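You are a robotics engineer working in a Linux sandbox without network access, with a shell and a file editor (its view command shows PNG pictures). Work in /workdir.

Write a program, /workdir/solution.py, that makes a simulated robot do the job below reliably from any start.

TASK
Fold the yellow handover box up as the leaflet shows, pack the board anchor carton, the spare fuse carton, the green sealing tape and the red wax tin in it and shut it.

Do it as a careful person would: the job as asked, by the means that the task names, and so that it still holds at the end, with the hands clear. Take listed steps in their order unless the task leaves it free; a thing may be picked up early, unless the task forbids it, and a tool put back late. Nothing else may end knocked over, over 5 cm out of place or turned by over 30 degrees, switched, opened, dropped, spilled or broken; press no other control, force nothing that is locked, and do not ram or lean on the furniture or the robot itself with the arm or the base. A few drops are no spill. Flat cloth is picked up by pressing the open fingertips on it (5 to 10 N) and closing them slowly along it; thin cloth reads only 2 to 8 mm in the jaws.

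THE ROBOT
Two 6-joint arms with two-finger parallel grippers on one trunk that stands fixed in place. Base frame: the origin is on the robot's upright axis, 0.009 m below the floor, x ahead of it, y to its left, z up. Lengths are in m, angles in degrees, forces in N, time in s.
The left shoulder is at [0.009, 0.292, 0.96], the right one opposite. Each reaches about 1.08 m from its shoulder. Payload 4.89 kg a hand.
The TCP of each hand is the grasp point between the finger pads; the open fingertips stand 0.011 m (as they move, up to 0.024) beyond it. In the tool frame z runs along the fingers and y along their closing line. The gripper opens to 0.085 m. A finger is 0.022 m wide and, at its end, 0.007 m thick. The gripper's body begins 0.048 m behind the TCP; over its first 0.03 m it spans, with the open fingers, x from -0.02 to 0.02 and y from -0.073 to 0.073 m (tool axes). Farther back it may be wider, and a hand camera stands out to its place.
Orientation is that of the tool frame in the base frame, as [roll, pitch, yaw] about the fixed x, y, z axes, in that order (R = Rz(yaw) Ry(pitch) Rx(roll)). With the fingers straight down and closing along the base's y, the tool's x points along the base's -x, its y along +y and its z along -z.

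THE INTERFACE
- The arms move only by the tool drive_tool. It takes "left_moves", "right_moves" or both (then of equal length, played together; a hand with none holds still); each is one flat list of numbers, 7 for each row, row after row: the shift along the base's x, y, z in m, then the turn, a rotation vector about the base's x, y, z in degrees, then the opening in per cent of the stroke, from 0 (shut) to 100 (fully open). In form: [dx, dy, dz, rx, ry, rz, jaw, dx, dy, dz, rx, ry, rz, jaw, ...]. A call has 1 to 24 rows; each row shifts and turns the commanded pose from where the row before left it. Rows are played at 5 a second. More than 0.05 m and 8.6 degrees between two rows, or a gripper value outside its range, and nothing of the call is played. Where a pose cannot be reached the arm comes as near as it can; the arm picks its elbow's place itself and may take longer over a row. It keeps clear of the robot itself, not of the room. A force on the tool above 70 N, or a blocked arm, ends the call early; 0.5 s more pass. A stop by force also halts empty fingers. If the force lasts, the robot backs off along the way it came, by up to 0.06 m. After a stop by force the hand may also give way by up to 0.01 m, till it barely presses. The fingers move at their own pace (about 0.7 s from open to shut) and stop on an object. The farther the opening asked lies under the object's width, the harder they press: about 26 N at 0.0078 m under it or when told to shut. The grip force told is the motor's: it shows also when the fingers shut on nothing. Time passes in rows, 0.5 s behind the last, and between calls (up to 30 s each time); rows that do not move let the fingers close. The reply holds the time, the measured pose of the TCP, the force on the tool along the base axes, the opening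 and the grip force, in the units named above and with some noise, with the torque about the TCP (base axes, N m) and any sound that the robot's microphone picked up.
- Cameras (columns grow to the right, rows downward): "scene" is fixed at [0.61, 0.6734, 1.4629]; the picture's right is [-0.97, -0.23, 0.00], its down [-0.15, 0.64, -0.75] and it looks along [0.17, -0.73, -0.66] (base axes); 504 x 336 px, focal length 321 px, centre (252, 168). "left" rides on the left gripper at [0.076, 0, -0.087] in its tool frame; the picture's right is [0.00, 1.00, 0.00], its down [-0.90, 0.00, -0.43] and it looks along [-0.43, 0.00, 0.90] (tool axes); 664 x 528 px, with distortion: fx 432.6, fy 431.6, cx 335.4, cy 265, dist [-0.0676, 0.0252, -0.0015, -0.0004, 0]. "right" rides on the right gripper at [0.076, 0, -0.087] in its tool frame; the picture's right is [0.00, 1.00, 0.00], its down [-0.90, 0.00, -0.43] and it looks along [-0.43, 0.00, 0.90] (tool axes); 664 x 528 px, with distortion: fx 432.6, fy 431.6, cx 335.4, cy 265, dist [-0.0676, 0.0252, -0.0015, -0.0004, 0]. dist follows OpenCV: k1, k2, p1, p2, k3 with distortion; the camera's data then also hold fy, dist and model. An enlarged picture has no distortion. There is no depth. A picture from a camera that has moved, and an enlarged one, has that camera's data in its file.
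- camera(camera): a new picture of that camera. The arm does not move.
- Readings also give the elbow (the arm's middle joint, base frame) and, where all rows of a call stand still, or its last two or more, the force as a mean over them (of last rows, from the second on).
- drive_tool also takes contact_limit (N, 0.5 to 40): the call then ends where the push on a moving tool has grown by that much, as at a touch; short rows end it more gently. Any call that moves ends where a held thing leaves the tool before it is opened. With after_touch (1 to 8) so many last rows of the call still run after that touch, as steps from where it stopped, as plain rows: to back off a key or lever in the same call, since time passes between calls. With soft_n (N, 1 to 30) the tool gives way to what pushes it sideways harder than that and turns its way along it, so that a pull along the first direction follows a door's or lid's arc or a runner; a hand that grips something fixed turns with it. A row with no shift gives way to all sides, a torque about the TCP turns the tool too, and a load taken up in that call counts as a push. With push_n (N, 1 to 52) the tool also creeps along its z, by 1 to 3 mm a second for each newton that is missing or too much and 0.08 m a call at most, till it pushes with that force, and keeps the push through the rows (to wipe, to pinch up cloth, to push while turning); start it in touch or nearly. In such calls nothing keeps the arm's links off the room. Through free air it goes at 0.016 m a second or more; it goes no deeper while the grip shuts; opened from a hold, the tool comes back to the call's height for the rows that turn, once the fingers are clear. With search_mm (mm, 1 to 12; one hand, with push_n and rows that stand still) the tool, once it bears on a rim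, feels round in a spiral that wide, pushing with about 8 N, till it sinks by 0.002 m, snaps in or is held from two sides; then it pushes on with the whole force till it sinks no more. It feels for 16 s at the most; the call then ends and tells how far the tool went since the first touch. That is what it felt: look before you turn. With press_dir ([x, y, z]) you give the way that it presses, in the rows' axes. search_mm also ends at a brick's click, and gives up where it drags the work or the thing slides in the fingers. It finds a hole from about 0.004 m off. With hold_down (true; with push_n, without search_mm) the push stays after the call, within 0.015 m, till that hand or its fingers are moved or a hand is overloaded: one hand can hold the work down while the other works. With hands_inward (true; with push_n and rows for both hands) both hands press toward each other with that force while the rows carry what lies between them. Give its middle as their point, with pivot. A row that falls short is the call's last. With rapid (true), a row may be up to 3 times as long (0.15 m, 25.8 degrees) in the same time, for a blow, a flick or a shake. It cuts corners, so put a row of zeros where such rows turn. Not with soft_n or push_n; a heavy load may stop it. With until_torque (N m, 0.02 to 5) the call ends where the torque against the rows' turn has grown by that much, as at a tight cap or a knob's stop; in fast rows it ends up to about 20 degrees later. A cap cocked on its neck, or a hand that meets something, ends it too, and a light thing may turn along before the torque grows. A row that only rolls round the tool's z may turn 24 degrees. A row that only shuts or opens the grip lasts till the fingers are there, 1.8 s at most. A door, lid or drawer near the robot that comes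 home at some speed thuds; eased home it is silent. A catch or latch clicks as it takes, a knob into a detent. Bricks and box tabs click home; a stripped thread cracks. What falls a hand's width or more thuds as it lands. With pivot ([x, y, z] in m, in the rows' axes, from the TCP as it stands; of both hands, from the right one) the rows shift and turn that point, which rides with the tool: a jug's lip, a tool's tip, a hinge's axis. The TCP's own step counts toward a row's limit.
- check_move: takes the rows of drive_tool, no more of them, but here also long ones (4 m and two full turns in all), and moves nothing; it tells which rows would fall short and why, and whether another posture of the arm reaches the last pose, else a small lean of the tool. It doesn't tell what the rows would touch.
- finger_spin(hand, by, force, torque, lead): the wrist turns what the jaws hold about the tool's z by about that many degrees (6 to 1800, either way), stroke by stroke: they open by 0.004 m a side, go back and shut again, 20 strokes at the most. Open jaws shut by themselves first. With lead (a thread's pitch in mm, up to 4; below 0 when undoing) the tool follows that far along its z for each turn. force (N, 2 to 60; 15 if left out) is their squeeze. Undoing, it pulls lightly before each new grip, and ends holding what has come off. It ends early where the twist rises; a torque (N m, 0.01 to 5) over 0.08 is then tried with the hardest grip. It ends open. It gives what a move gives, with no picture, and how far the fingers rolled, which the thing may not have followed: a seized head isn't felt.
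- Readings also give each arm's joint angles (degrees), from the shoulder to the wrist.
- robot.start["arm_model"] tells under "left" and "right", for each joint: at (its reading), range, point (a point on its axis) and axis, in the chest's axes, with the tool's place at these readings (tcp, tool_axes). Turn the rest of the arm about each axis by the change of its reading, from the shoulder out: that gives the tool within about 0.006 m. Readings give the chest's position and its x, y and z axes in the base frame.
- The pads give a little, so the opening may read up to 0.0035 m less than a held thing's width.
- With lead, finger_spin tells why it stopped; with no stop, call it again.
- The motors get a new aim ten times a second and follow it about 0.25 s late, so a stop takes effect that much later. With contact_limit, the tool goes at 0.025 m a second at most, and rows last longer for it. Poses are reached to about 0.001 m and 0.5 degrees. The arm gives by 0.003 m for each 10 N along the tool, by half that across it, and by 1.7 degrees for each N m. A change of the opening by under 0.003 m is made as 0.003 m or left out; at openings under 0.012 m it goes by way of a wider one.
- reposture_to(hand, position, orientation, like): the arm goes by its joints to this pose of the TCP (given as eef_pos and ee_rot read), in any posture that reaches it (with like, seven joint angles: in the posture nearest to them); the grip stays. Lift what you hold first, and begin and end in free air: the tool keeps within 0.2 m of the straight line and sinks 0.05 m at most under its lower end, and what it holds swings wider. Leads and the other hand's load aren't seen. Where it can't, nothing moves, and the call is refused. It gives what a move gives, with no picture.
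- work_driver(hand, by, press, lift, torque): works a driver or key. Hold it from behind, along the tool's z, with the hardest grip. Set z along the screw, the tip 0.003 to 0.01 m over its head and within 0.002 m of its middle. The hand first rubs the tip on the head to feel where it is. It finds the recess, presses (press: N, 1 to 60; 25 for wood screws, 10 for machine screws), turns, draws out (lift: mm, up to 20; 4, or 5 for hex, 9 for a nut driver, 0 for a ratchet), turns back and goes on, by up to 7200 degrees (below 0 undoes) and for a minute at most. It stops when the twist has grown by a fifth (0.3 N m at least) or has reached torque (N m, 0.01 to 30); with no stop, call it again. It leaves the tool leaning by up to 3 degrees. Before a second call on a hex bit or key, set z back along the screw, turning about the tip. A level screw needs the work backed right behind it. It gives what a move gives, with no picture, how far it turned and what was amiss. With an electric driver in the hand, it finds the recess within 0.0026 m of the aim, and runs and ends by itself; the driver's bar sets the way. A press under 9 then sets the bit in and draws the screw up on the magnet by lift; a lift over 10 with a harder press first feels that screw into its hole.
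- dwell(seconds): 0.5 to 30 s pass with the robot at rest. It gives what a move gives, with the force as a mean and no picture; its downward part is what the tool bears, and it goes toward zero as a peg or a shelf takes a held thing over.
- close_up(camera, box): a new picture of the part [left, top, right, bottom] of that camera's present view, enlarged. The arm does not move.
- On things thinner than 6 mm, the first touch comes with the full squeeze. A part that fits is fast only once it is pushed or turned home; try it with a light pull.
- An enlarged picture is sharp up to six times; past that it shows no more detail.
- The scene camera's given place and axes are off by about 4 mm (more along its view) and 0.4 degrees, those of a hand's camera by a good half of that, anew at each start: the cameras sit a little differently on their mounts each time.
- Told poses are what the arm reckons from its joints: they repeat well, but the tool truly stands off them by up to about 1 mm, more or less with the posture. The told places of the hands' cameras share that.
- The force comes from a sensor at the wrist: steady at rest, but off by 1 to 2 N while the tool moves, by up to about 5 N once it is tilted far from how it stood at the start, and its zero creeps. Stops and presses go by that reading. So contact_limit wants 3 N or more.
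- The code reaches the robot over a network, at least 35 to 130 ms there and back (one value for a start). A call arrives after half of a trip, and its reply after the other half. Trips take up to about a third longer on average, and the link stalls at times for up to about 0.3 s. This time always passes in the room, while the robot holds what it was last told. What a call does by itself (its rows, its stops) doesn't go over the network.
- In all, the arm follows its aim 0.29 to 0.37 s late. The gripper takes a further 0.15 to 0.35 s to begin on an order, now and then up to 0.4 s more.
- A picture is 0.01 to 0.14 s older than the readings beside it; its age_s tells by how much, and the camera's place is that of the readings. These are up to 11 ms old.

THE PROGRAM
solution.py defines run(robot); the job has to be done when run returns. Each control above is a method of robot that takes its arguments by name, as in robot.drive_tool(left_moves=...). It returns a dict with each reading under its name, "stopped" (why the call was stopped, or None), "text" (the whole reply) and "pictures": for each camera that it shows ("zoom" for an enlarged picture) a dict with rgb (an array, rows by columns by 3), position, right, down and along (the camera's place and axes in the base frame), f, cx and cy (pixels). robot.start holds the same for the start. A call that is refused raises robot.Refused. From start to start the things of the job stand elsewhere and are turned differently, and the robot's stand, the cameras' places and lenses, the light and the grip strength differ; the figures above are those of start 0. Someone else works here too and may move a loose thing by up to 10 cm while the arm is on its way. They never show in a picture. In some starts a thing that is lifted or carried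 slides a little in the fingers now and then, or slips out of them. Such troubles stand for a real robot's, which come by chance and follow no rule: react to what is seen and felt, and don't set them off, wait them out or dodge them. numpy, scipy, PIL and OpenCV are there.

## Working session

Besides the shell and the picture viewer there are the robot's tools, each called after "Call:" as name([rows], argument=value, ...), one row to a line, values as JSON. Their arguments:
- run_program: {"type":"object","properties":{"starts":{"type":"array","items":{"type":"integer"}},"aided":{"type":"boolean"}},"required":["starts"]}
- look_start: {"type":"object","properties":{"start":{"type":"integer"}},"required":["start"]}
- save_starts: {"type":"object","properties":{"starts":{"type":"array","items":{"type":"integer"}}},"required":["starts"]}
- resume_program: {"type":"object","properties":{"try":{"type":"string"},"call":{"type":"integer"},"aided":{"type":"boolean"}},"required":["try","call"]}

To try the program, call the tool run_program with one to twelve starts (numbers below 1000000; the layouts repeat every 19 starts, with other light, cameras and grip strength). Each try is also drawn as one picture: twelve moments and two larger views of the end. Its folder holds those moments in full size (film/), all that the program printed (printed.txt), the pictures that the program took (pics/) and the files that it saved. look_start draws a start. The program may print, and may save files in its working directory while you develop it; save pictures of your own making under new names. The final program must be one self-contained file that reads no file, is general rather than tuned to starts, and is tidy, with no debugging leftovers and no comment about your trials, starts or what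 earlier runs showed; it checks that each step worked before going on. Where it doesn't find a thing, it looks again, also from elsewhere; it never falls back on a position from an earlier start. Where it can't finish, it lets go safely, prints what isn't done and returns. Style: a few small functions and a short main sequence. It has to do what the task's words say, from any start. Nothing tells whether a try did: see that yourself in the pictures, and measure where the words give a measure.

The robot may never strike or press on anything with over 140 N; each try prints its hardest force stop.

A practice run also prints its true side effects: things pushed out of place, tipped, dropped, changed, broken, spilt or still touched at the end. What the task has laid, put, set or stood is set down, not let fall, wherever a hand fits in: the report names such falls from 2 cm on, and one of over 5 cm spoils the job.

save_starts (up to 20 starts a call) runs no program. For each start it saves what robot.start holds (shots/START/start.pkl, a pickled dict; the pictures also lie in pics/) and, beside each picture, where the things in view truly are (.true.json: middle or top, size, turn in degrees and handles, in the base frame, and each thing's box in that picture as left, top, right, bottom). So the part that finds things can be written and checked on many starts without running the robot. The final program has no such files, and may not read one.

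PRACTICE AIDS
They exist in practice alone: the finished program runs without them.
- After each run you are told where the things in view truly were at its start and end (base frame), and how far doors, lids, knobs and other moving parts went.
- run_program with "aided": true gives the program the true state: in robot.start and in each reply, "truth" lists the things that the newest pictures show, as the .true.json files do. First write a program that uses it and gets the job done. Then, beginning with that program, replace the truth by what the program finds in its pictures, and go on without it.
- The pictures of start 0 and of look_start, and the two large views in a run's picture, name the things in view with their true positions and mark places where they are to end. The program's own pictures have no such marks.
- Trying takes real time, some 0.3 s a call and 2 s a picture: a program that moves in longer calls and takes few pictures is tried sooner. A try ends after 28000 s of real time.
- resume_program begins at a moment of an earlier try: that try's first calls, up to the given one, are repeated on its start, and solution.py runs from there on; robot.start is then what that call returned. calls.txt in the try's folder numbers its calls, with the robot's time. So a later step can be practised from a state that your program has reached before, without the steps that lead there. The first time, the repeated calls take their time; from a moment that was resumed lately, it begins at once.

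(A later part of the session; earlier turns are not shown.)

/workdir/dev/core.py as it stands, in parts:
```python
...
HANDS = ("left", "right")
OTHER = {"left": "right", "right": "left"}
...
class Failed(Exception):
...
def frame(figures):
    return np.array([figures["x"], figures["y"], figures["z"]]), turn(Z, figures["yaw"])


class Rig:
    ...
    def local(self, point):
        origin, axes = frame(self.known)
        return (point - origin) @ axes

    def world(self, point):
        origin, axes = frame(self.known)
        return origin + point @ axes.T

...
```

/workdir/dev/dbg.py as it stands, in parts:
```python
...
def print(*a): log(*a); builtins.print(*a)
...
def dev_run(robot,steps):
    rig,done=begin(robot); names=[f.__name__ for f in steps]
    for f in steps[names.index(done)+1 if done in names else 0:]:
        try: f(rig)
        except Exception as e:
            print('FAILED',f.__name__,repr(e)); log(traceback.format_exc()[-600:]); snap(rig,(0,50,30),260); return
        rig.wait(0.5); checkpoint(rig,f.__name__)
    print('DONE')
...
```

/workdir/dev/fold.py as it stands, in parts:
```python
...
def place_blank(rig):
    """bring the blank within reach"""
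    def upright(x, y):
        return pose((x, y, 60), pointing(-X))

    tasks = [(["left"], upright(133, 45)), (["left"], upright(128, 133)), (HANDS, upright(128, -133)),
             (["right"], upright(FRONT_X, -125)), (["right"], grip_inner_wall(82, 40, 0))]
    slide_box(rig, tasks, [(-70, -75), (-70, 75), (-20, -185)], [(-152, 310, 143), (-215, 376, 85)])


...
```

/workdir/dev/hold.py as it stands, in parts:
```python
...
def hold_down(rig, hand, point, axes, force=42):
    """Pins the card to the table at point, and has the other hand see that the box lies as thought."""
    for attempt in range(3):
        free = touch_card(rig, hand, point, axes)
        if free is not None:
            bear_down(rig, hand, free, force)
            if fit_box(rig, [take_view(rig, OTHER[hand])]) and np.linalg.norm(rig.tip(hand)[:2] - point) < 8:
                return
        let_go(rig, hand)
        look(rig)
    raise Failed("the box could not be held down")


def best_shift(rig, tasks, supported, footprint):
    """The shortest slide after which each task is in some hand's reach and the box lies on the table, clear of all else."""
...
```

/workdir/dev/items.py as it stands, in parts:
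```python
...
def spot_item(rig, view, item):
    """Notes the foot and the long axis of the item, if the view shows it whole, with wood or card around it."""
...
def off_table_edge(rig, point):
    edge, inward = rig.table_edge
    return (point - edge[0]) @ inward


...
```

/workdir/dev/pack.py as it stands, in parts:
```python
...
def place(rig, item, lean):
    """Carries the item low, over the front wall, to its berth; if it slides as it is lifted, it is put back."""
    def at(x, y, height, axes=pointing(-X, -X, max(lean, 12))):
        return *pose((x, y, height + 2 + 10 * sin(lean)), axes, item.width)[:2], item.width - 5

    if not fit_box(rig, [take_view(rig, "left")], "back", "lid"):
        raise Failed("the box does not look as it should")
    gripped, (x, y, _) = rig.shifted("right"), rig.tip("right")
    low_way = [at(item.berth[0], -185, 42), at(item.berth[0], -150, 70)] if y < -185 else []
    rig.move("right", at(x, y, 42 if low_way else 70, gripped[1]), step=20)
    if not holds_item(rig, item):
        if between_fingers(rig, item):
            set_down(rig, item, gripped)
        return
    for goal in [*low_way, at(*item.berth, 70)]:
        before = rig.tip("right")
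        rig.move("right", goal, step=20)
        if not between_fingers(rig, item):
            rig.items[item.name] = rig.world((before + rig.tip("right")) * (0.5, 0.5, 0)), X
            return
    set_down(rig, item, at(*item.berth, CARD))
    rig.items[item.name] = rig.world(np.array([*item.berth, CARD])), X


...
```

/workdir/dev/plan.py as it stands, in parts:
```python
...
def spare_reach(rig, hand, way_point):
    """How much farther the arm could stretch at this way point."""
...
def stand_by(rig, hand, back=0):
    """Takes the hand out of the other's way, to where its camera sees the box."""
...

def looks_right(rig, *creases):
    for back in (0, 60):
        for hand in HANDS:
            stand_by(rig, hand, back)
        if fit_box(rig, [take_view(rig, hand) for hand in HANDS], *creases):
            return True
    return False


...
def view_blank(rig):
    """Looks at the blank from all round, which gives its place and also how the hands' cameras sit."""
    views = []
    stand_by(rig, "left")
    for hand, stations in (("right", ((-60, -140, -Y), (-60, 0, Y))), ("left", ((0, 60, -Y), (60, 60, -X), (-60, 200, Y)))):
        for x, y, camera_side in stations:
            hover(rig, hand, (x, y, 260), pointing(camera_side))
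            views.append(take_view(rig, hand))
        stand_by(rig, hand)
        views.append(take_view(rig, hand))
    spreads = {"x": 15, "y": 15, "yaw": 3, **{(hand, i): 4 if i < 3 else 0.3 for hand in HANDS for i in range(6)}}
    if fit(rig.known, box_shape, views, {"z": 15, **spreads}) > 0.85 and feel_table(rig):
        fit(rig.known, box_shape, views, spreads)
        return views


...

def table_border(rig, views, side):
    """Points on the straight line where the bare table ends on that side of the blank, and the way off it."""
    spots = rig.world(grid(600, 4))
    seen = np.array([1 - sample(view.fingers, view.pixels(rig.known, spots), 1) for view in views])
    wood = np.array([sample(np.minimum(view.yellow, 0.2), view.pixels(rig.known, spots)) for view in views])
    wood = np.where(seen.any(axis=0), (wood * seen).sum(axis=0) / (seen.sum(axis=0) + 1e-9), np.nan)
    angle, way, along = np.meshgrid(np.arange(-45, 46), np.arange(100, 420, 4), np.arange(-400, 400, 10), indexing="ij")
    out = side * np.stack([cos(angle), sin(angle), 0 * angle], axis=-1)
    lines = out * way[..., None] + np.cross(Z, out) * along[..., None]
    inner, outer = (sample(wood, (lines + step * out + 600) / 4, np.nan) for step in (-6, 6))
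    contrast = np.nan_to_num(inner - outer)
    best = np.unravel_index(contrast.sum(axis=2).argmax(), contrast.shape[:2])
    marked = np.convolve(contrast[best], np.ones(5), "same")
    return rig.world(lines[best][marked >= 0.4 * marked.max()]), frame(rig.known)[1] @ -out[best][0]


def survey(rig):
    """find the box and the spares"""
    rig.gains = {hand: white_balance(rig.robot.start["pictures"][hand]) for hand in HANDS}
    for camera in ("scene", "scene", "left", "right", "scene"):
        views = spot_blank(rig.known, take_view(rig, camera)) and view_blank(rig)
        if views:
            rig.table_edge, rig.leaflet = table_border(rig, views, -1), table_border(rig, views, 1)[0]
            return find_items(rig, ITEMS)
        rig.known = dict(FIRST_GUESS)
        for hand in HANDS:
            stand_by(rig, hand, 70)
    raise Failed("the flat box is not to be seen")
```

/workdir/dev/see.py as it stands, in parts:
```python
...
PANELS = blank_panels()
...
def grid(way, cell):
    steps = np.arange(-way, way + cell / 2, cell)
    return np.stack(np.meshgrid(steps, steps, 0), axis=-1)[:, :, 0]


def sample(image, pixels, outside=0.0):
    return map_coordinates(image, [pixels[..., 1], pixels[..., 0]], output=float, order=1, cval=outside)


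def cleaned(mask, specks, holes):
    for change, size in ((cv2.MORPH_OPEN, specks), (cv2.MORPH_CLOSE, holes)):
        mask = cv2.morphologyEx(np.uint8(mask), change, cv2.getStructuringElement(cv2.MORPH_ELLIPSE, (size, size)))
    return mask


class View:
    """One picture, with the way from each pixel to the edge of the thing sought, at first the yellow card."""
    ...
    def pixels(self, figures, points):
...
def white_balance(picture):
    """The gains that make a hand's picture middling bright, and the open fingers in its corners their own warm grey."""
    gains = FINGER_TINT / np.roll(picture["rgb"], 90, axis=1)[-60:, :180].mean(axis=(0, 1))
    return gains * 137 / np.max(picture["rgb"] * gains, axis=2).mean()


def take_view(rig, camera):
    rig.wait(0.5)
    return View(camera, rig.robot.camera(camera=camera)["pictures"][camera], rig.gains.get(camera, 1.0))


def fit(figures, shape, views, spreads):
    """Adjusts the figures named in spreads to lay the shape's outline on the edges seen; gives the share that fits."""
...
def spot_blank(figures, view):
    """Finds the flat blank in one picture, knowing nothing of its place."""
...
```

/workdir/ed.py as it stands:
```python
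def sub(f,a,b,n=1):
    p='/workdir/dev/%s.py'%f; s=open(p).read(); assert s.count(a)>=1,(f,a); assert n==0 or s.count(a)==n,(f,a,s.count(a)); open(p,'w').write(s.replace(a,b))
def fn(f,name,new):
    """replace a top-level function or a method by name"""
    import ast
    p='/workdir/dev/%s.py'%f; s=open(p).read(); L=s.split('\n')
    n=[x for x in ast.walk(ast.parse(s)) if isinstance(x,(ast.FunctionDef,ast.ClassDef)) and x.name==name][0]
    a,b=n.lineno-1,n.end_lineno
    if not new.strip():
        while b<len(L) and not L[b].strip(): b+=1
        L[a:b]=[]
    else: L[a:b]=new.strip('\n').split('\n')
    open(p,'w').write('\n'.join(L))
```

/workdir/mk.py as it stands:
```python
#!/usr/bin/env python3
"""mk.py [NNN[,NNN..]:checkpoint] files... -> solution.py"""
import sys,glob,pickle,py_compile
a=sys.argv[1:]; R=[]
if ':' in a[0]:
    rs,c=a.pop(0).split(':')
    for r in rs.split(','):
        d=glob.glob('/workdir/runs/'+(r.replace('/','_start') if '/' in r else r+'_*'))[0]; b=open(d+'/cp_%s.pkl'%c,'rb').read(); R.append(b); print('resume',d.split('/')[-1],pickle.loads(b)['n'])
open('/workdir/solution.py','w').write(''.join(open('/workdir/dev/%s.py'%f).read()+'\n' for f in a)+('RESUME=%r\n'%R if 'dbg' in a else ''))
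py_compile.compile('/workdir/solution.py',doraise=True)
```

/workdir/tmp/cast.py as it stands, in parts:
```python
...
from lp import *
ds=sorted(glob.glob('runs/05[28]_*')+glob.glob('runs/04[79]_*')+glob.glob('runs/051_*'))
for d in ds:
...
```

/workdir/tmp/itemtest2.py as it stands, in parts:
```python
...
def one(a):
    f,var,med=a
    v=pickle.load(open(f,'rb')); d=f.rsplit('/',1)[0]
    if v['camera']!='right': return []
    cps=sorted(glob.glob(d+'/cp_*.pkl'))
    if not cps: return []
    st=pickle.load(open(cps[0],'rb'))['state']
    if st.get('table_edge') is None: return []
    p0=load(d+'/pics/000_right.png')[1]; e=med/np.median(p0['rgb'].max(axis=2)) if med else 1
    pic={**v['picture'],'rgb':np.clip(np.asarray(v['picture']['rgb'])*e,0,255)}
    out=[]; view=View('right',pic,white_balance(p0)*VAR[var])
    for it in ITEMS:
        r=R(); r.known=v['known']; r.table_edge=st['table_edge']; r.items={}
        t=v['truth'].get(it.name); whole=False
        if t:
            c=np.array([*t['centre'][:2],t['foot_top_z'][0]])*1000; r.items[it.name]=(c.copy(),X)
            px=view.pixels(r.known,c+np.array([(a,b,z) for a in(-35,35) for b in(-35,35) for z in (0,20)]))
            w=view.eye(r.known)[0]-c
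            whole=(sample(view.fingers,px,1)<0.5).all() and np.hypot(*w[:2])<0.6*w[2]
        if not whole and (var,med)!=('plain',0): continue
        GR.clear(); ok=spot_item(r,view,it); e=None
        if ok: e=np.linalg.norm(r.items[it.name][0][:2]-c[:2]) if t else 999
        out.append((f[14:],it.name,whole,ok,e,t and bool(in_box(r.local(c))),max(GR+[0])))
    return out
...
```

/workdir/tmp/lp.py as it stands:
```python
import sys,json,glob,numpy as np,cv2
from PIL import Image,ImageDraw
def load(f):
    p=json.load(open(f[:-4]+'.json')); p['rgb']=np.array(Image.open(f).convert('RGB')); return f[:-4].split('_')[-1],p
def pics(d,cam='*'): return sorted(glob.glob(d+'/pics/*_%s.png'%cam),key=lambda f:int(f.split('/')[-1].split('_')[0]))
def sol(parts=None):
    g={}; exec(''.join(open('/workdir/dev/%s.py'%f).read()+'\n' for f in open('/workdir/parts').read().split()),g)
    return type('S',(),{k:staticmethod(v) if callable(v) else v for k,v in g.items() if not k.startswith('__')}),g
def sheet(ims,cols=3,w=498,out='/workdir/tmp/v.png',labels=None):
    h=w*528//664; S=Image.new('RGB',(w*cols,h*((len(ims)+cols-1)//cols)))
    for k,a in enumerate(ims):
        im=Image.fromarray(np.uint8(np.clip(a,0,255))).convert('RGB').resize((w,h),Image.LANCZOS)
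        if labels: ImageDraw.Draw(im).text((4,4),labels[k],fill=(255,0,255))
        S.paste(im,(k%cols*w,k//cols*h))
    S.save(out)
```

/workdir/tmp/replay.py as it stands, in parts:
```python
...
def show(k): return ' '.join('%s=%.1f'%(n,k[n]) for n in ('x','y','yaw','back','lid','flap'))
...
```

```bash
cd /workdir && python3 - <<'E'
from ed import *
fn('see','on_outline','''
    def on_outline(self, figures, solids):
        """Which rim points make up the solids' outline in this picture; a panel seen edge on is too thin to show."""
        rims = [self.pixels(figures, solid) for solid in solids]
        covered = np.zeros_like(self.mask)
        for rim in rims:
            cv2.fillConvexPoly(covered, cv2.convexHull(np.clip(rim, -3000, 3000).round().astype(np.int32)), 1)
        inside = cv2.erode(cv2.dilate(covered, np.ones((5, 5), np.uint8)), np.ones((7, 7), np.uint8))
        broad = cv2.dilate(cleaned(covered, 9, 1), np.ones((7, 7), np.uint8))
        return sample(inside | self.hidden | 1 - broad, np.vstack(rims), outside=1) < 0.7
''')
E
time python3 tmp/fittest.py 1; python3 tmp/replay.py
```

```text
place_blank2     n 58 share min 0.89 p10 0.90 mean 0.92 fits 1.0 xy 0.6/1.3 yaw 0.2/0.6 back 0.0/0.0 lid 0.0/0.0 flap 0.0/0.0 049/18:73
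raise_sides1     n 24 share min 0.88 p10 0.90 mean 0.94 fits 1.0 xy 0.8/1.6 yaw 0.1/0.4 back 0.0/0.0 lid 0.0/0.0 flap 0.0/0.0 049/5:89
raise_sides1c    n 24 share min 0.97 p10 0.98 mean 0.99 fits 1.0 xy 0.6/1.3 yaw 0.2/0.4 back 0.0/0.0 lid 0.0/0.0 flap 0.0/0.0 051/31:134
turn_ears_in2    n 48 share min 0.84 p10 0.87 mean 0.92 fits 1.1 xy 0.6/1.4 yaw 0.3/0.6 back 0.0/0.0 lid 0.0/0.0 flap 0.0/0.0 049/17:179
turn_ears_in1    n 24 share min 0.81 p10 0.84 mean 0.95 fits 1.2 xy 0.8/2.6 yaw 0.2/0.6 back 0.0/0.0 lid 0.0/0.0 flap 0.0/0.0 051/33:224
raise_front1     n 24 share min 0.89 p10 0.90 mean 0.92 fits 1.0 xy 0.9/1.7 yaw 0.3/0.6 back 0.0/0.0 lid 0.0/0.0 flap 0.0/0.0 049/14:293
place_tray2      n 62 share min 0.87 p10 0.91 mean 0.96 fits 1.0 xy 0.7/1.6 yaw 0.3/0.7 back 0.0/0.0 lid 0.0/0.0 flap 0.0/0.0 049/5:314
raise_back1      n 24 share min 0.94 p10 0.97 mean 0.99 fits 1.0 xy 0.6/1.4 yaw 0.1/0.5 back 0.0/0.0 lid 0.0/0.0 flap 0.0/0.0 047/6:349
raise_back2c     n 24 share min 0.91 p10 0.93 mean 0.96 fits 1.0 xy 0.8/1.9 yaw 0.3/0.7 back 0.0/0.0 lid 1.0/2.9 flap 0.7/2.0 049/16:419
pin_lid1         n 24 share min 0.92 p10 0.95 mean 0.98 fits 1.0 xy 0.7/1.5 yaw 0.2/0.4 back 0.0/0.0 lid 0.0/0.0 flap 0.0/0.0 047/6:399
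fold_wings2c     n 24 share min 0.92 p10 0.94 mean 0.98 fits 1.0 xy 0.8/1.6 yaw 0.3/0.8 back 0.0/0.0 lid 3.8/5.2 flap 3.6/6.1 049/2:498
crease_lid1      n 22 share min 0.98 p10 0.99 mean 0.99 fits 1.0 xy 0.7/1.8 yaw 0.2/0.5 back 0.0/0.0 lid 0.0/0.0 flap 0.0/0.0 047/9:529
crease_lid2c     n 22 share min 0.91 p10 0.92 mean 0.95 fits 1.0 xy 0.8/1.7 yaw 0.5/0.9 back 0.0/0.0 lid 1.7/3.4 flap 4.8/33.3 051/28:587
pack1c           n 89 share min 0.84 p10 0.87 mean 0.92 fits 2.4 xy 1.4/3.1 yaw 0.6/1.4 back 0.0/2.0 lid 2.3/8.1 flap 0.0/0.0 051/28:654
shut_lid2c0      n 21 share min 0.78 p10 0.91 mean 0.94 fits 1.6 xy 0.8/2.2 yaw 0.4/1.1 back 0.3/7.2 lid 2.3/4.2 flap 3.5/14.0 051/28:695
shut_lid2c       n 48 share min 0.52 p10 0.93 mean 0.94 fits 2.0 xy 1.0/2.0 yaw 0.4/1.0 back 0.0/0.0 lid 5.2/42.7 flap 0.0/0.0 047/6:675
  0.91 x=715.1 y=174.8 yaw=21.9 back=29.1 lid=39.3 flap=43.0
True
  0.89 x=714.4 y=176.5 yaw=21.7 back=30.6 lid=38.2 flap=43.0
True
  0.84 x=713.6 y=177.0 yaw=21.0 back=14.7 lid=46.3 flap=43.0
  0.83 x=713.6 y=177.0 yaw=21.2 back=16.4 lid=44.5 flap=43.0
  0.85 x=713.6 y=177.1 yaw=21.1 back=15.8 lid=45.2 flap=43.0
  0.58 x=713.4 y=177.8 yaw=21.6 back=48.2 lid=37.7 flap=43.0
  0.60 x=713.4 y=177.9 yaw=21.6 back=24.8 lid=63.8 flap=43.0
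  0.84 x=713.4 y=177.0 yaw=21.2 back=15.7 lid=45.3 flap=43.0
  0.83 x=713.6 y=177.0 yaw=21.2 back=16.7 lid=44.3 flap=43.0
  0.65 x=713.5 y=178.1 yaw=21.7 back=46.0 lid=66.5 flap=43.0
  0.67 x=713.4 y=177.8 yaw=21.6 back=34.6 lid=63.8 flap=43.0
  0.82 x=713.6 y=177.0 yaw=21.2 back=16.3 lid=44.7 flap=43.0
True
  0.83 x=713.6 y=177.0 yaw=21.2 back=16.2 lid=44.8 flap=43.0
real	1m28.260s
user	2m45.629s
sys	0m6.894s
```

View /workdir/tmp/v.png

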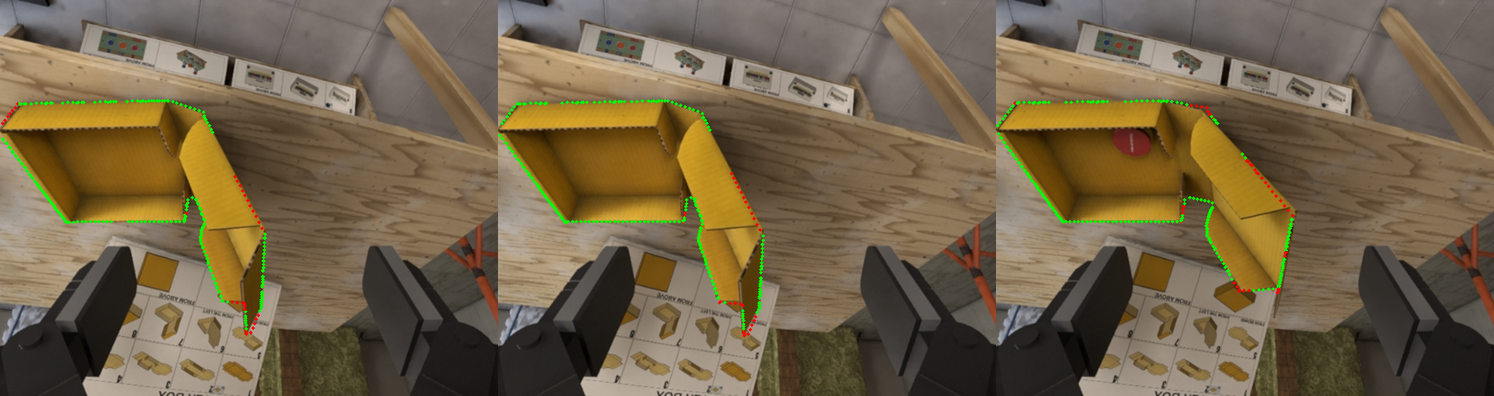

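```bash
cd /workdir && python3 - <<'E'
from ed import *
fn('plan','looks_right','''
def looks_right(rig, *creases, hands=HANDS):
    for back in (0, 50, 100):
        for hand in hands:
            stand_by(rig, hand, back)
        if fit_box(rig, [take_view(rig, hand) for hand in hands], *creases):
            return True
    return False
''')
fn('plan','look','''
def look(rig, *creases, hands=HANDS):
    if not looks_right(rig, *creases, hands=hands):
        raise Failed("the box does not look as it should")
''')
sub('hold','''if fit_box(rig, [take_view(rig, OTHER[hand])]) and''','''if looks_right(rig, hands=[OTHER[hand]]) and''')
sub('fold','''    stand_by(rig, "left")
    if not fit_box(rig, [take_view(rig, "left")], *[name for name in PANELS if rig.known.get(name)]):
        raise Failed("the sides do not stand")
''','''    look(rig, *[name for name in PANELS if rig.known.get(name)], hands=["left"])
''')
sub('lid','''    stand_by(rig, "left")
    if not fit_box(rig, [take_view(rig, "left")]):
        raise Failed("the lid does not lie flat")
''','''    look(rig, hands=["left"])
''')
sub('pack','''    if not fit_box(rig, [take_view(rig, "left")], "back", "lid"):
        raise Failed("the box does not look as it should")
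''','''    look(rig, "back", "lid", hands=["left"])
''')
E
cat > dev/y5.py <<'E'
_fit_box=fit_box; COUNT=[0]
def fit_box(rig,views,*creases):
    COUNT[0]+=1
    if COUNT[0]%3: 
        k=dict(rig.known); _fit_box(rig,views,*creases); rig.known=k; return False
    return _fit_box(rig,views,*creases)
def run(robot): dev_run(robot,[survey,place_blank,raise_sides,turn_ears_in,raise_front,roll_front,lock_front,place_tray,raise_back,pin_lid,fold_wings,crease_lid,pack,shut_lid])
E
cat > tmp/bordertest.py <<'E'
import sys,pickle; sys.path.insert(0,'tmp')
from lp import *
from multiprocessing import Pool
S,g=sol(); cv2.setNumThreads(1)
class R(g['Rig']):
    def __init__(s): pass
def one(d):
    P=[f for f in pics(d) if not f.split('/')[-1].startswith('000')]
    G={h:S.white_balance(load(d+'/pics/000_%s.png'%h)[1]) for h in S.HANDS}; out=[]
    for wb in (0,1):
        k=dict(S.FIRST_GUESS); assert S.spot_blank(k,S.View(*load(P[0])))
        views=[S.View(*load(f),G[load(f)[0]] if wb else 1.0) for f in P[1:8]]
        sp={"x": 15, "y": 15, "yaw": 3, **{(hand, i): 4 if i < 3 else 0.3 for hand in S.HANDS for i in range(6)}}
        q=S.fit(k,S.box_shape,views,{'z':15,**sp}); r=R(); r.known=k; o='%.2f'%q
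        for side in (-1,1):
            pts,n=S.table_border(r,views,side); L=r.local(pts); n=n@S.frame(k)[1]
            o+=' [%.0f a%.0f y%.0f..%.0f]'%(-L[0]@n,np.degrees(np.arctan(n[1]/n[0])),L[:,1].min(),L[:,1].max())
        out.append(o)
    return d[-3:]+' '+' | '.join(out)
if __name__=='__main__':
    print('\n'.join(Pool(2).map(one,sorted(glob.glob('runs/05[28]_*')))))
E
python3 tmp/bordertest.py; ./mk.py $(cat parts) dbg y5
```

```text
100 0.92 [216 a-22 y-271..452] [208 a-41 y-227..67] | 0.92 [216 a-22 y-271..452] [208 a-41 y-227..60]
101 0.89 [172 a1 y-383..307] [180 a-37 y-396..-356] | 0.89 [172 a1 y-383..307] [180 a-37 y-396..-356]
102 0.91 [180 a-4 y-237..382] [128 a-15 y-419..-371] | 0.91 [180 a-4 y-237..382] [128 a-15 y-419..-371]
103 0.89 [160 a15 y-418..306] [156 a-22 y-364..-318] | 0.90 [160 a15 y-418..306] [156 a-22 y-364..-318]
104 0.92 [140 a17 y-395..294] [228 a12 y-158..233] | 0.92 [140 a17 y-404..294] [228 a12 y-158..233]
105 0.92 [144 a-17 y-331..415] [108 a-38 y-366..-327] | 0.92 [144 a-17 y-331..415] [108 a-38 y-366..-327]
106 0.91 [208 a-18 y-259..435] [272 a-45 y-475..-454] | 0.92 [208 a-18 y-269..445] [272 a-45 y-475..-454]
107 0.93 [168 a-28 y-257..423] [260 a-38 y-263..76] | 0.92 [168 a-28 y-257..432] [256 a-39 y-247..80]
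108 0.92 [164 a-15 y-247..390] [268 a-29 y-471..-436] | 0.91 [164 a-15 y-247..390] [268 a-29 y-471..-436]
109 0.91 [232 a-15 y-181..340] [260 a-44 y-375..-339] | 0.90 [232 a-15 y-181..379] [240 a-41 y-444..-339]
110 0.92 [176 a1 y-393..327] [208 a-2 y-247..33] | 0.91 [176 a1 y-393..327] [208 a-2 y-267..23]
111 0.92 [192 a4 y-402..306] [272 a1 y-235..155] | 0.92 [192 a4 y-402..306] [272 a1 y-235..165]
112 0.91 [168 a-1 y-387..393] [248 a1 y-246..184] | 0.92 [168 a-1 y-387..383] [248 a1 y-236..154]
113 0.92 [164 a-13 y-333..417] [180 a-34 y-432..-399] | 0.92 [164 a-13 y-343..417] [192 a-36 y-436..-396]
114 0.92 [184 a13 y-421..309] [144 a-13 y-364..-315] | 0.92 [184 a13 y-421..309] [144 a-13 y-364..-315]
115 0.92 [224 a18 y-440..254] [208 a17 y-178..214] | 0.92 [224 a18 y-440..254] [208 a17 y-178..214]
116 0.93 [252 a-1 y-386..314] [172 a1 y-257..163] | 0.93 [252 a-1 y-386..314] [172 a1 y-257..173]
117 0.93 [176 a-13 y-243..371] [236 a-23 y-147..230] | 0.92 [176 a-13 y-243..390] [236 a-23 y-138..239]
118 0.93 [216 a-10 y-248..392] [156 a8 y-265..91] | 0.92 [216 a-10 y-248..382] [156 a8 y-265..91]
119 0.91 [216 a-22 y-253..452] [208 a-41 y-219..60] | 0.88 [216 a-22 y-253..452] [208 a-41 y-235..60]
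120 0.92 [172 a1 y-383..397] [180 a-37 y-396..-356] | 0.93 [172 a1 y-373..397] [180 a-37 y-396..-356]
121 0.91 [180 a-3 y-380..369] [224 a13 y-222..187] | 0.90 [180 a-3 y-380..369] [136 a-16 y-422..-374]
```

```bash
cd /workdir && cat > tmp/bordermap.py <<'E'
import sys,pickle,os; sys.path.insert(0,'tmp')
from lp import *
from multiprocessing import Pool
S,g=sol(); cv2.setNumThreads(1)
class R(g['Rig']):
    def __init__(s): pass
def setup(d):
    P=[f for f in pics(d) if not f.split('/')[-1].startswith('000')]
    G={h:S.white_balance(load(d+'/pics/000_%s.png'%h)[1]) for h in S.HANDS}
    views=[S.View(*load(f),G[load(f)[0]]) for f in P[1:8]]; c='tmp/k_%s.pkl'%d[5:]
    if os.path.exists(c): k=pickle.load(open(c,'rb'))
    else:
        k=dict(S.FIRST_GUESS); assert S.spot_blank(k,S.View(*load(P[0])))
        sp={"x": 15, "y": 15, "yaw": 3, **{(hand, i): 4 if i < 3 else 0.3 for hand in S.HANDS for i in range(6)}}
        S.fit(k,S.box_shape,views,{'z':15,**sp}); pickle.dump(k,open(c,'wb'))
    r=R(); r.known=k; return r,views
def one(d):
    r,views=setup(d); spots=r.world(S.grid(600,3))
    seen=np.array([1-S.sample(v.fingers,v.pixels(r.known,spots),1) for v in views])[...,None]
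    col=np.array([np.stack([S.sample(v.rgb[...,c],v.pixels(r.known,spots)) for c in range(3)],-1) for v in views])
    im=np.uint8(np.clip((col*seen).sum(0)/(seen.sum(0)+1e-9),0,255)).copy()
    for side,c in ((-1,(0,0,255)),(1,(255,0,0))):
        for p in r.local(S.table_border(r,views,side)[0]): cv2.circle(im,(int((p[0]+600)/3),int((p[1]+600)/3)),2,c,-1)
    cv2.putText(im,d[-3:],(4,20),0,0.6,(255,0,255),2)
    return im[:400,:400]
if __name__=='__main__':
    ims=Pool(2).map(one,[glob.glob('runs/*_start%s'%a)[0] for a in sys.argv[1:]])
    while len(ims)%4: ims.append(ims[0]*0)
    Image.fromarray(np.vstack([np.hstack(ims[i:i+4]) for i in range(0,len(ims),4)])).save('tmp/v.png')
E
python3 tmp/bordermap.py 101 102 103 105 106 108 109 113 114 100 110 118
```

```text
(no output)
```

View /workdir/tmp/v.png

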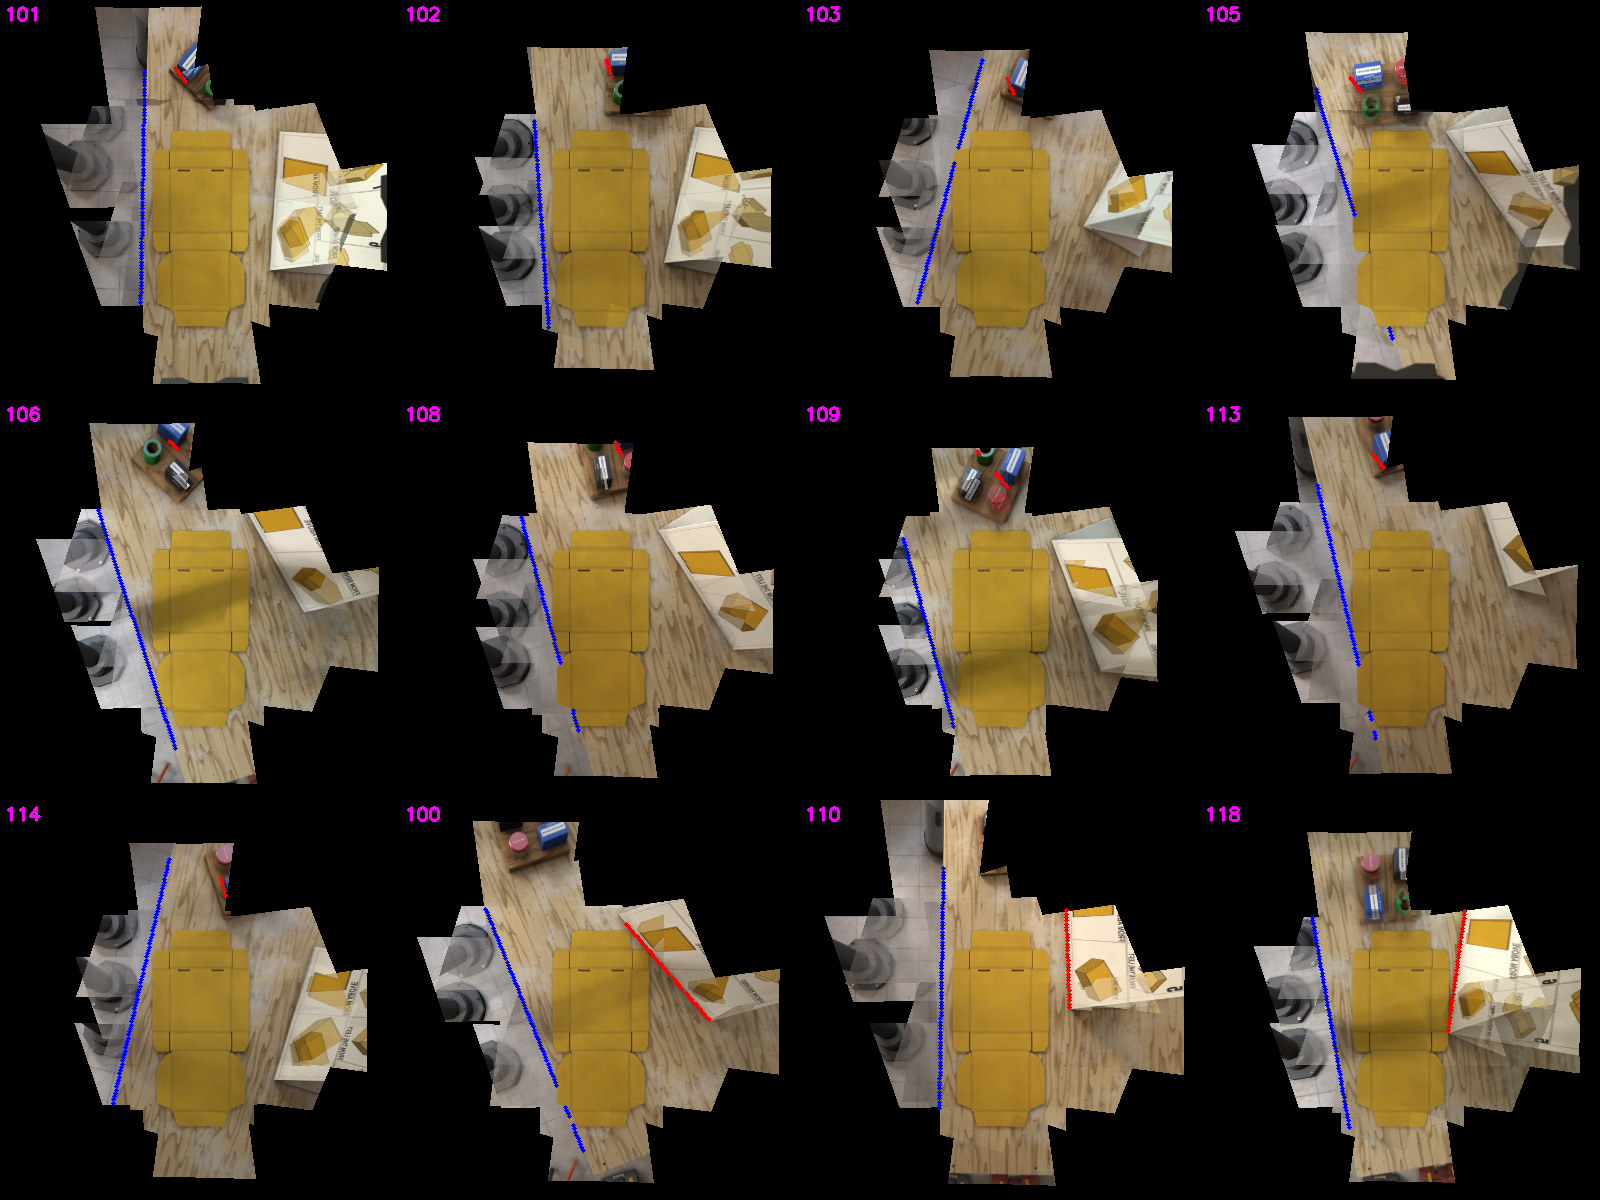

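```bash
cd /workdir && python3 - <<'E'
from ed import *
sub('plan','np.minimum(view.yellow, 0.2)','view.yellow.clip(0.05, 0.25)')
E
python3 tmp/bordermap.py 101 102 103 105 106 108 109 113 114 100 110 118
cat > tmp/shifttest.py <<'E'
import sys; sys.path.insert(0,'tmp')
from bordermap import *
import inspect
old=open('old/dev6/plan.py').read(); a=old.index('def table_border'); b=old.index('def survey')
exec(old[a:b].replace('def table_border','def old_border'),g)
def one(d):
    r,views=setup(d); n=int(d.split('start')[1]); txt=None
    r.table_edge=S.table_border(r,views,-1); new=S.table_border(r,views,1)[0]; r.items={}
    G=S.white_balance(load(d+'/pics/000_right.png')[1])
    for f in pics(d,'right')[4:9]:
        v=S.View(*load(f),G)
        for it in S.ITEMS:
            if it.name not in r.items: S.spot_item(r,v,it)
    k0=dict(r.known); out=[]
    for leaf in (g['old_border'](r,views,1)[0],new):
        r.leaflet=leaf; r.known=dict(k0); o=''
        def slide(rig,tasks,sup,foot):
            nonlocal o
            s=S.best_shift(rig,tasks,sup,foot); rig.known['x'],rig.known['y'],_=rig.world(s)
            reach=min(max(S.spare_reach(rig,h,w) for h in hs) for hs,w in tasks); edge=min(S.off_table_edge(rig,rig.world(np.array([*p,0]))) for p in sup)
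            def clear(P):
                m=[]
                for st,en,half in foot:
                    outside=abs(rig.local(P)-(st+en)/2*S.Y)[:,:2]-(half,(en-st)/2); m.append((np.linalg.norm(outside.clip(0),axis=1)+outside.max(axis=1).clip(None,0)).min())
                return min(m)
            o+=' (%4.0f,%4.0f r%3.0f e%3.0f L%3.0f i%3.0f)'%(*s[:2],reach,edge,clear(new),clear(np.array([f for f,_ in rig.items.values()]))-68)
        g['slide_box']=slide; g['place_blank'](r); g['place_tray'](r); out.append(o)
    return '%d/%2d %d'%(n,n%19,len(r.items))+(out[0]+' same' if out[0]==out[1] else ' |'.join(out))
if __name__=='__main__':
    print('\n'.join(Pool(2).map(one,sorted(glob.glob('runs/05[28]_*')))))
E
python3 tmp/shifttest.py
```

```text
100/ 5 4 (-120, -40 r 27 e 27 L 79 i115) (  -5,-150 r 26 e 26 L131 i 74) same
101/ 6 4 ( -55, -20 r 26 e 45 L118 i 27) ( -25,-110 r 25 e 23 L148 i 28) same
102/ 7 4 (   0,   0 r 23 e105 L 44 i 17) ( -20, -20 r 26 e 91 L 67 i107) same
103/ 8 4 ( -35,   5 r 25 e 40 L 37 i 56) ( -10, -35 r 26 e 27 L 56 i117) | ( -45,   0 r 35 e 30 L 47 i 54) (   0, -30 r 26 e 27 L 56 i117)
104/ 9 4 ( -25, -65 r 12 e  8 L 66 i  9) (  10, -90 r -3 e -4 L 74 i -0) same
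105/10 4 ( -50,  80 r 14 e 17 L111 i 61) ( -15,-150 r 19 e 18 L112 i 21) same
106/11 4 ( -60, -15 r 25 e 66 L 97 i 53) ( -30, -95 r 25 e 29 L144 i 68) same
107/12 4 ( -45,   0 r 25 e 31 L 84 i 69) (  -5,-145 r 24 e 20 L 91 i 33) same
108/13 4 ( -45,  10 r 25 e 31 L102 i 82) (  20, -10 r 53 e 26 L145 i182) same
109/14 4 ( -80,  40 r 25 e 57 L111 i 46) (   0,   0 r 51 e 31 L172 i156) same
110/15 4 ( -60, -60 r 25 e 44 L118 i 77) ( -20,-140 r 28 e 26 L146 i 47) same
111/16 4 ( -65, -75 r 25 e 47 L191 i 32) ( -15,-115 r 26 e 29 L210 i 34) same
112/17 4 ( -40, -35 r 26 e 57 L142 i 94) ( -15, -35 r 25 e 48 L160 i163) same
113/18 4 ( -60, -45 r 25 e 31 L176 i 93) ( -15,-140 r 27 e 28 L222 i 63) same
114/ 0 4 ( -65,   0 r 28 e 36 L146 i 46) (   0,   0 r 37 e 40 L149 i137) same
115/ 1 4 ( -65,   0 r 29 e 72 L 54 i 87) ( -25, -75 r 27 e 30 L 91 i122) same
116/ 2 4 ( -60, -40 r 25 e121 L 86 i 61) ( -65, -80 r 25 e 63 L154 i106) same
117/ 3 4 ( -30,  35 r 29 e 50 L 87 i 27) ( -20, -70 r 25 e 27 L153 i 67) same
118/ 4 4 ( -45,  35 r 33 e 84 L 47 i 27) ( -55, -35 r 26 e 28 L117 i102) same
119/ 5 4 (-120, -40 r 27 e 27 L 79 i116) (  -5,-150 r 26 e 26 L131 i 74) same
120/ 6 4 ( -55, -20 r 26 e 45 L 53 i 28) ( -25,-110 r 25 e 23 L 81 i 29) same
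121/ 7 4 (   0,   0 r 23 e106 L 44 i 18) ( -25, -10 r 25 e 87 L 72 i118) same
```

View /workdir/tmp/v.png

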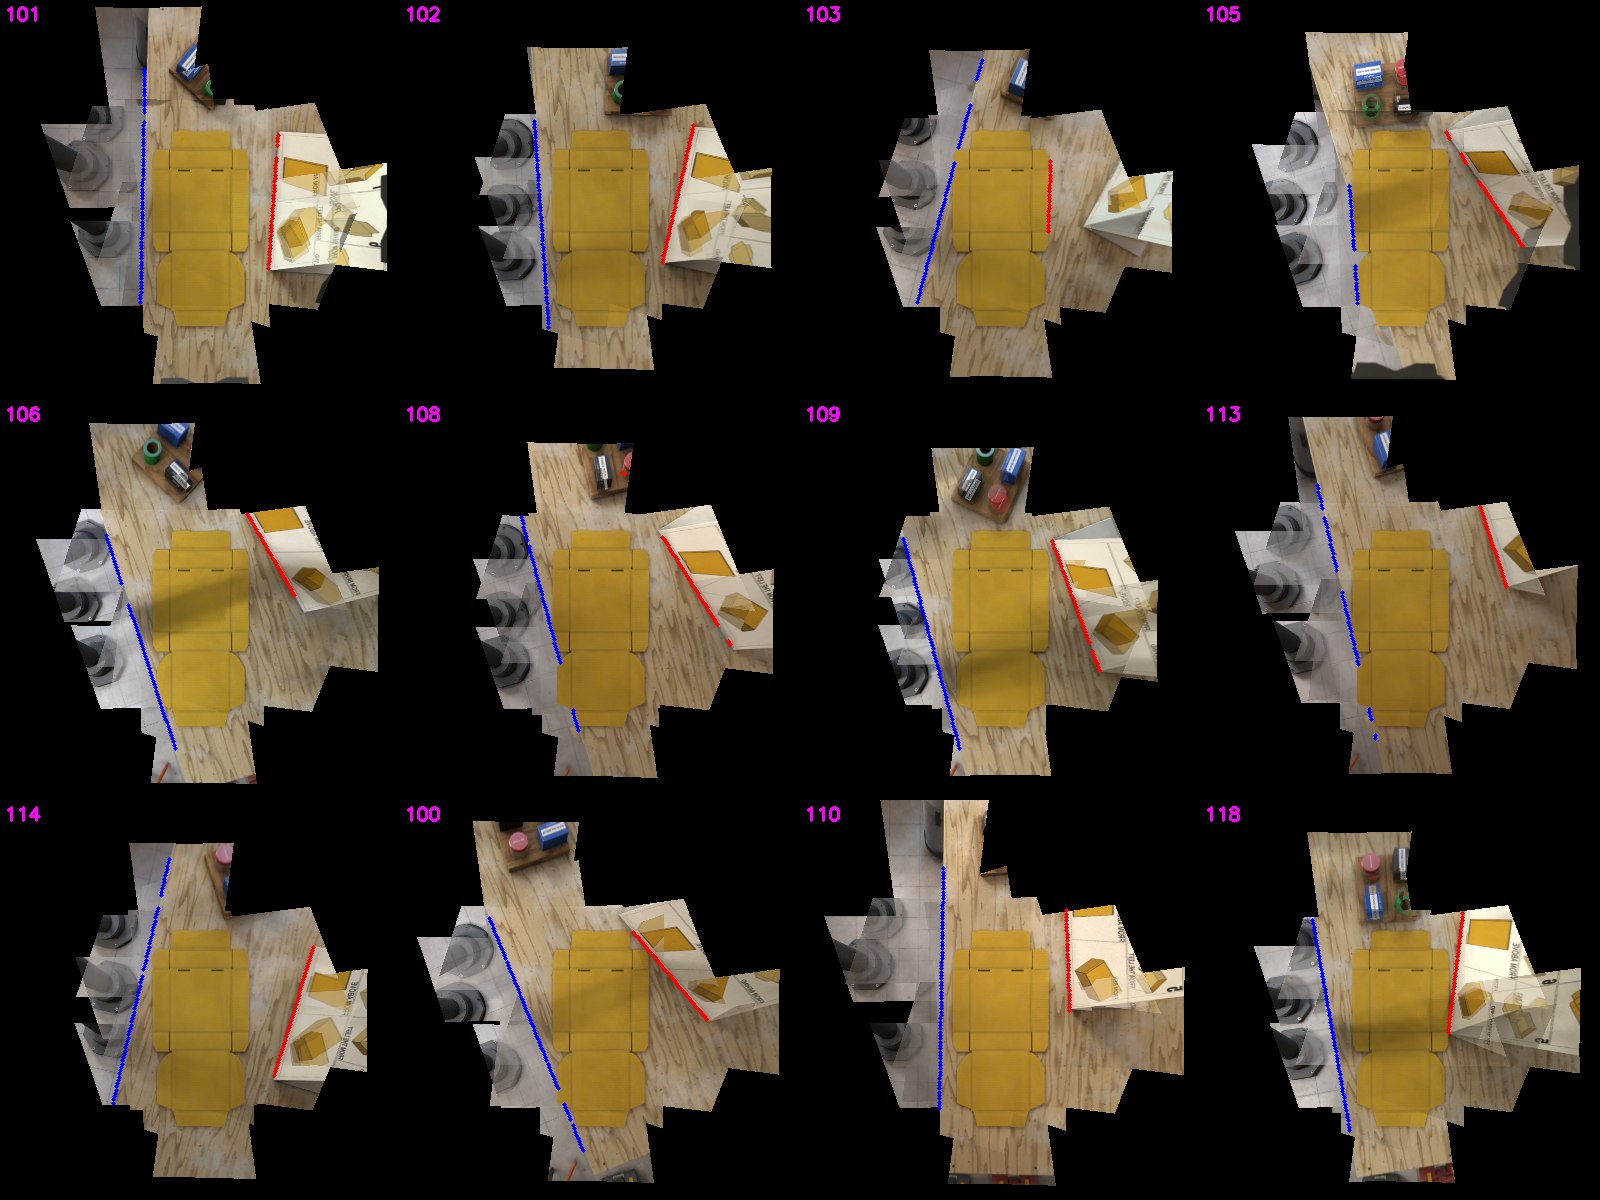

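```bash
cd /workdir && python3 - <<'E'
from ed import *
sub('plan','view.yellow.clip(0.05, 0.25)','view.yellow.clip(0, 0.25)')
sub('plan','1 - sample(view.fingers, view.pixels(rig.known, spots), 1)','1 - sample(view.fingers | view.mask, view.pixels(rig.known, spots), 1)')
E
cat > tmp/bordermargin.py <<'E'
import sys; sys.path.insert(0,'tmp')
from bordermap import *
s=open('dev/plan.py').read(); a=s.index('def table_border'); b=s.index('def survey')
exec(s[a:b].replace('def table_border','def tb').replace('    return rig.world(lines','''    C=contrast.sum(axis=2); far=(abs(angle[...,0]-angle[best][0])>8)|(abs(way[...,0]-way[best][0])>40)
    L=lines[best][marked >= 0.4 * marked.max()]
    return '%3d %3d %.1f/%.1f'%(way[best][0],angle[best][0],C.max(),C[far].max())
    return rig.world(lines'''),g)
def one(d):
    r,views=setup(d); n=int(d.split('start')[1])
    return n%19,' | '.join(g['tb'](r,views,side) for side in (-1,1))
if __name__=='__main__':
    res=Pool(2).map(one,sorted(glob.glob('runs/05[128]_*')+glob.glob('runs/04[79]_*')))
    for L in range(19): print('%2d'%L,'  ||  '.join(t for l,t in res if l==L))
E
python3 tmp/bordermargin.py; python3 tmp/shifttest.py | grep -v same;python3 tmp/bordermap.py 101 120 103 105 106 108 104 113
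```

```text
 0 184  13 12.4/2.1 | 280  17 4.3/2.0
 1 224  18 10.6/1.8 | 208  15 3.9/1.4  ||  224  18 11.0/1.9 | 208  16 4.2/1.4
 2 252  -1 11.2/1.8 | 172   2 5.1/1.6  ||  252  -1 11.5/2.1 | 172   1 5.3/1.3
 3 176 -13 8.2/2.2 | 236 -23 3.8/1.4  ||  172 -13 7.6/2.1 | 236 -22 4.1/1.3  ||  176 -13 7.7/2.2 | 236 -23 4.6/1.4
 4 216  -9 10.8/1.8 | 156   7 4.1/1.7  ||  216 -10 10.7/1.9 | 156   7 3.6/1.5
 5 216 -22 10.5/2.0 | 208 -40 3.6/1.2  ||  216 -22 10.4/1.9 | 208 -40 3.4/1.1  ||  216 -22 10.1/1.8 | 208 -40 3.2/1.1  ||  216 -22 9.6/1.8 | 208 -40 3.2/1.0
 6 172   2 11.4/1.8 | 220   4 3.6/1.4  ||  172   1 10.4/2.1 | 220   4 4.3/1.7  ||  172   1 11.6/2.2 | 224   4 3.8/1.5
 7 180  -4 12.2/1.8 | 224  13 4.6/1.8  ||  180  -4 10.7/2.1 | 224  13 4.5/1.8  ||  180  -3 9.9/1.6 | 224  13 5.3/2.0
 8 160  15 10.3/1.8 | 252  29 2.8/1.5  ||  160  15 10.1/1.9 | 248  31 2.7/1.7
 9 140  17 8.6/2.4 | 232  12 2.8/1.6  ||  144  17 8.9/2.0 | 228  12 2.7/1.4  ||  140  17 7.8/2.0 | 228  12 2.8/1.2
10 144 -17 5.5/2.7 | 228 -34 2.8/1.7  ||  140 -17 5.9/2.6 | 228 -34 3.4/2.2
11 208 -18 9.9/1.9 | 252 -30 3.7/1.6  ||  208 -18 10.1/1.8 | 252 -30 3.7/1.7
12 168 -28 6.2/1.7 | 256 -39 3.8/1.5  ||  168 -28 6.6/2.0 | 256 -39 3.8/1.5  ||  168 -28 6.6/1.8 | 256 -39 4.4/1.6
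13 164 -16 5.6/2.0 | 260 -31 3.5/1.4  ||  164 -16 6.0/2.0 | 260 -32 3.7/1.3
14 232 -14 11.2/2.8 | 204 -21 3.9/1.6  ||  232 -14 10.9/2.9 | 204 -20 3.6/1.6  ||  232 -15 10.4/2.9 | 204 -21 3.9/1.8
15 176   1 11.1/1.7 | 208  -2 1.9/1.2  ||  176   1 10.2/1.6 | 208  -2 2.0/1.0
16 192   4 11.2/1.8 | 272   1 3.6/1.2  ||  192   4 10.4/1.9 | 272   1 4.2/1.3  ||  192   4 11.5/2.1 | 272   1 3.7/1.2
17 168  -1 12.4/1.9 | 248   1 5.0/1.2  ||  168  -1 12.0/2.1 | 248   1 6.5/1.8
18 164 -13 8.2/2.1 | 316 -17 2.9/1.5  ||  164 -13 8.2/2.1 | 316 -18 3.2/1.4
118/ 4 4 ( -45,  35 r 33 e 84 L 54 i 27) ( -55, -35 r 26 e 28 L157 i102) | ( -40,  35 r 28 e 89 L 49 i 27) ( -60, -35 r 26 e 28 L157 i102)
```

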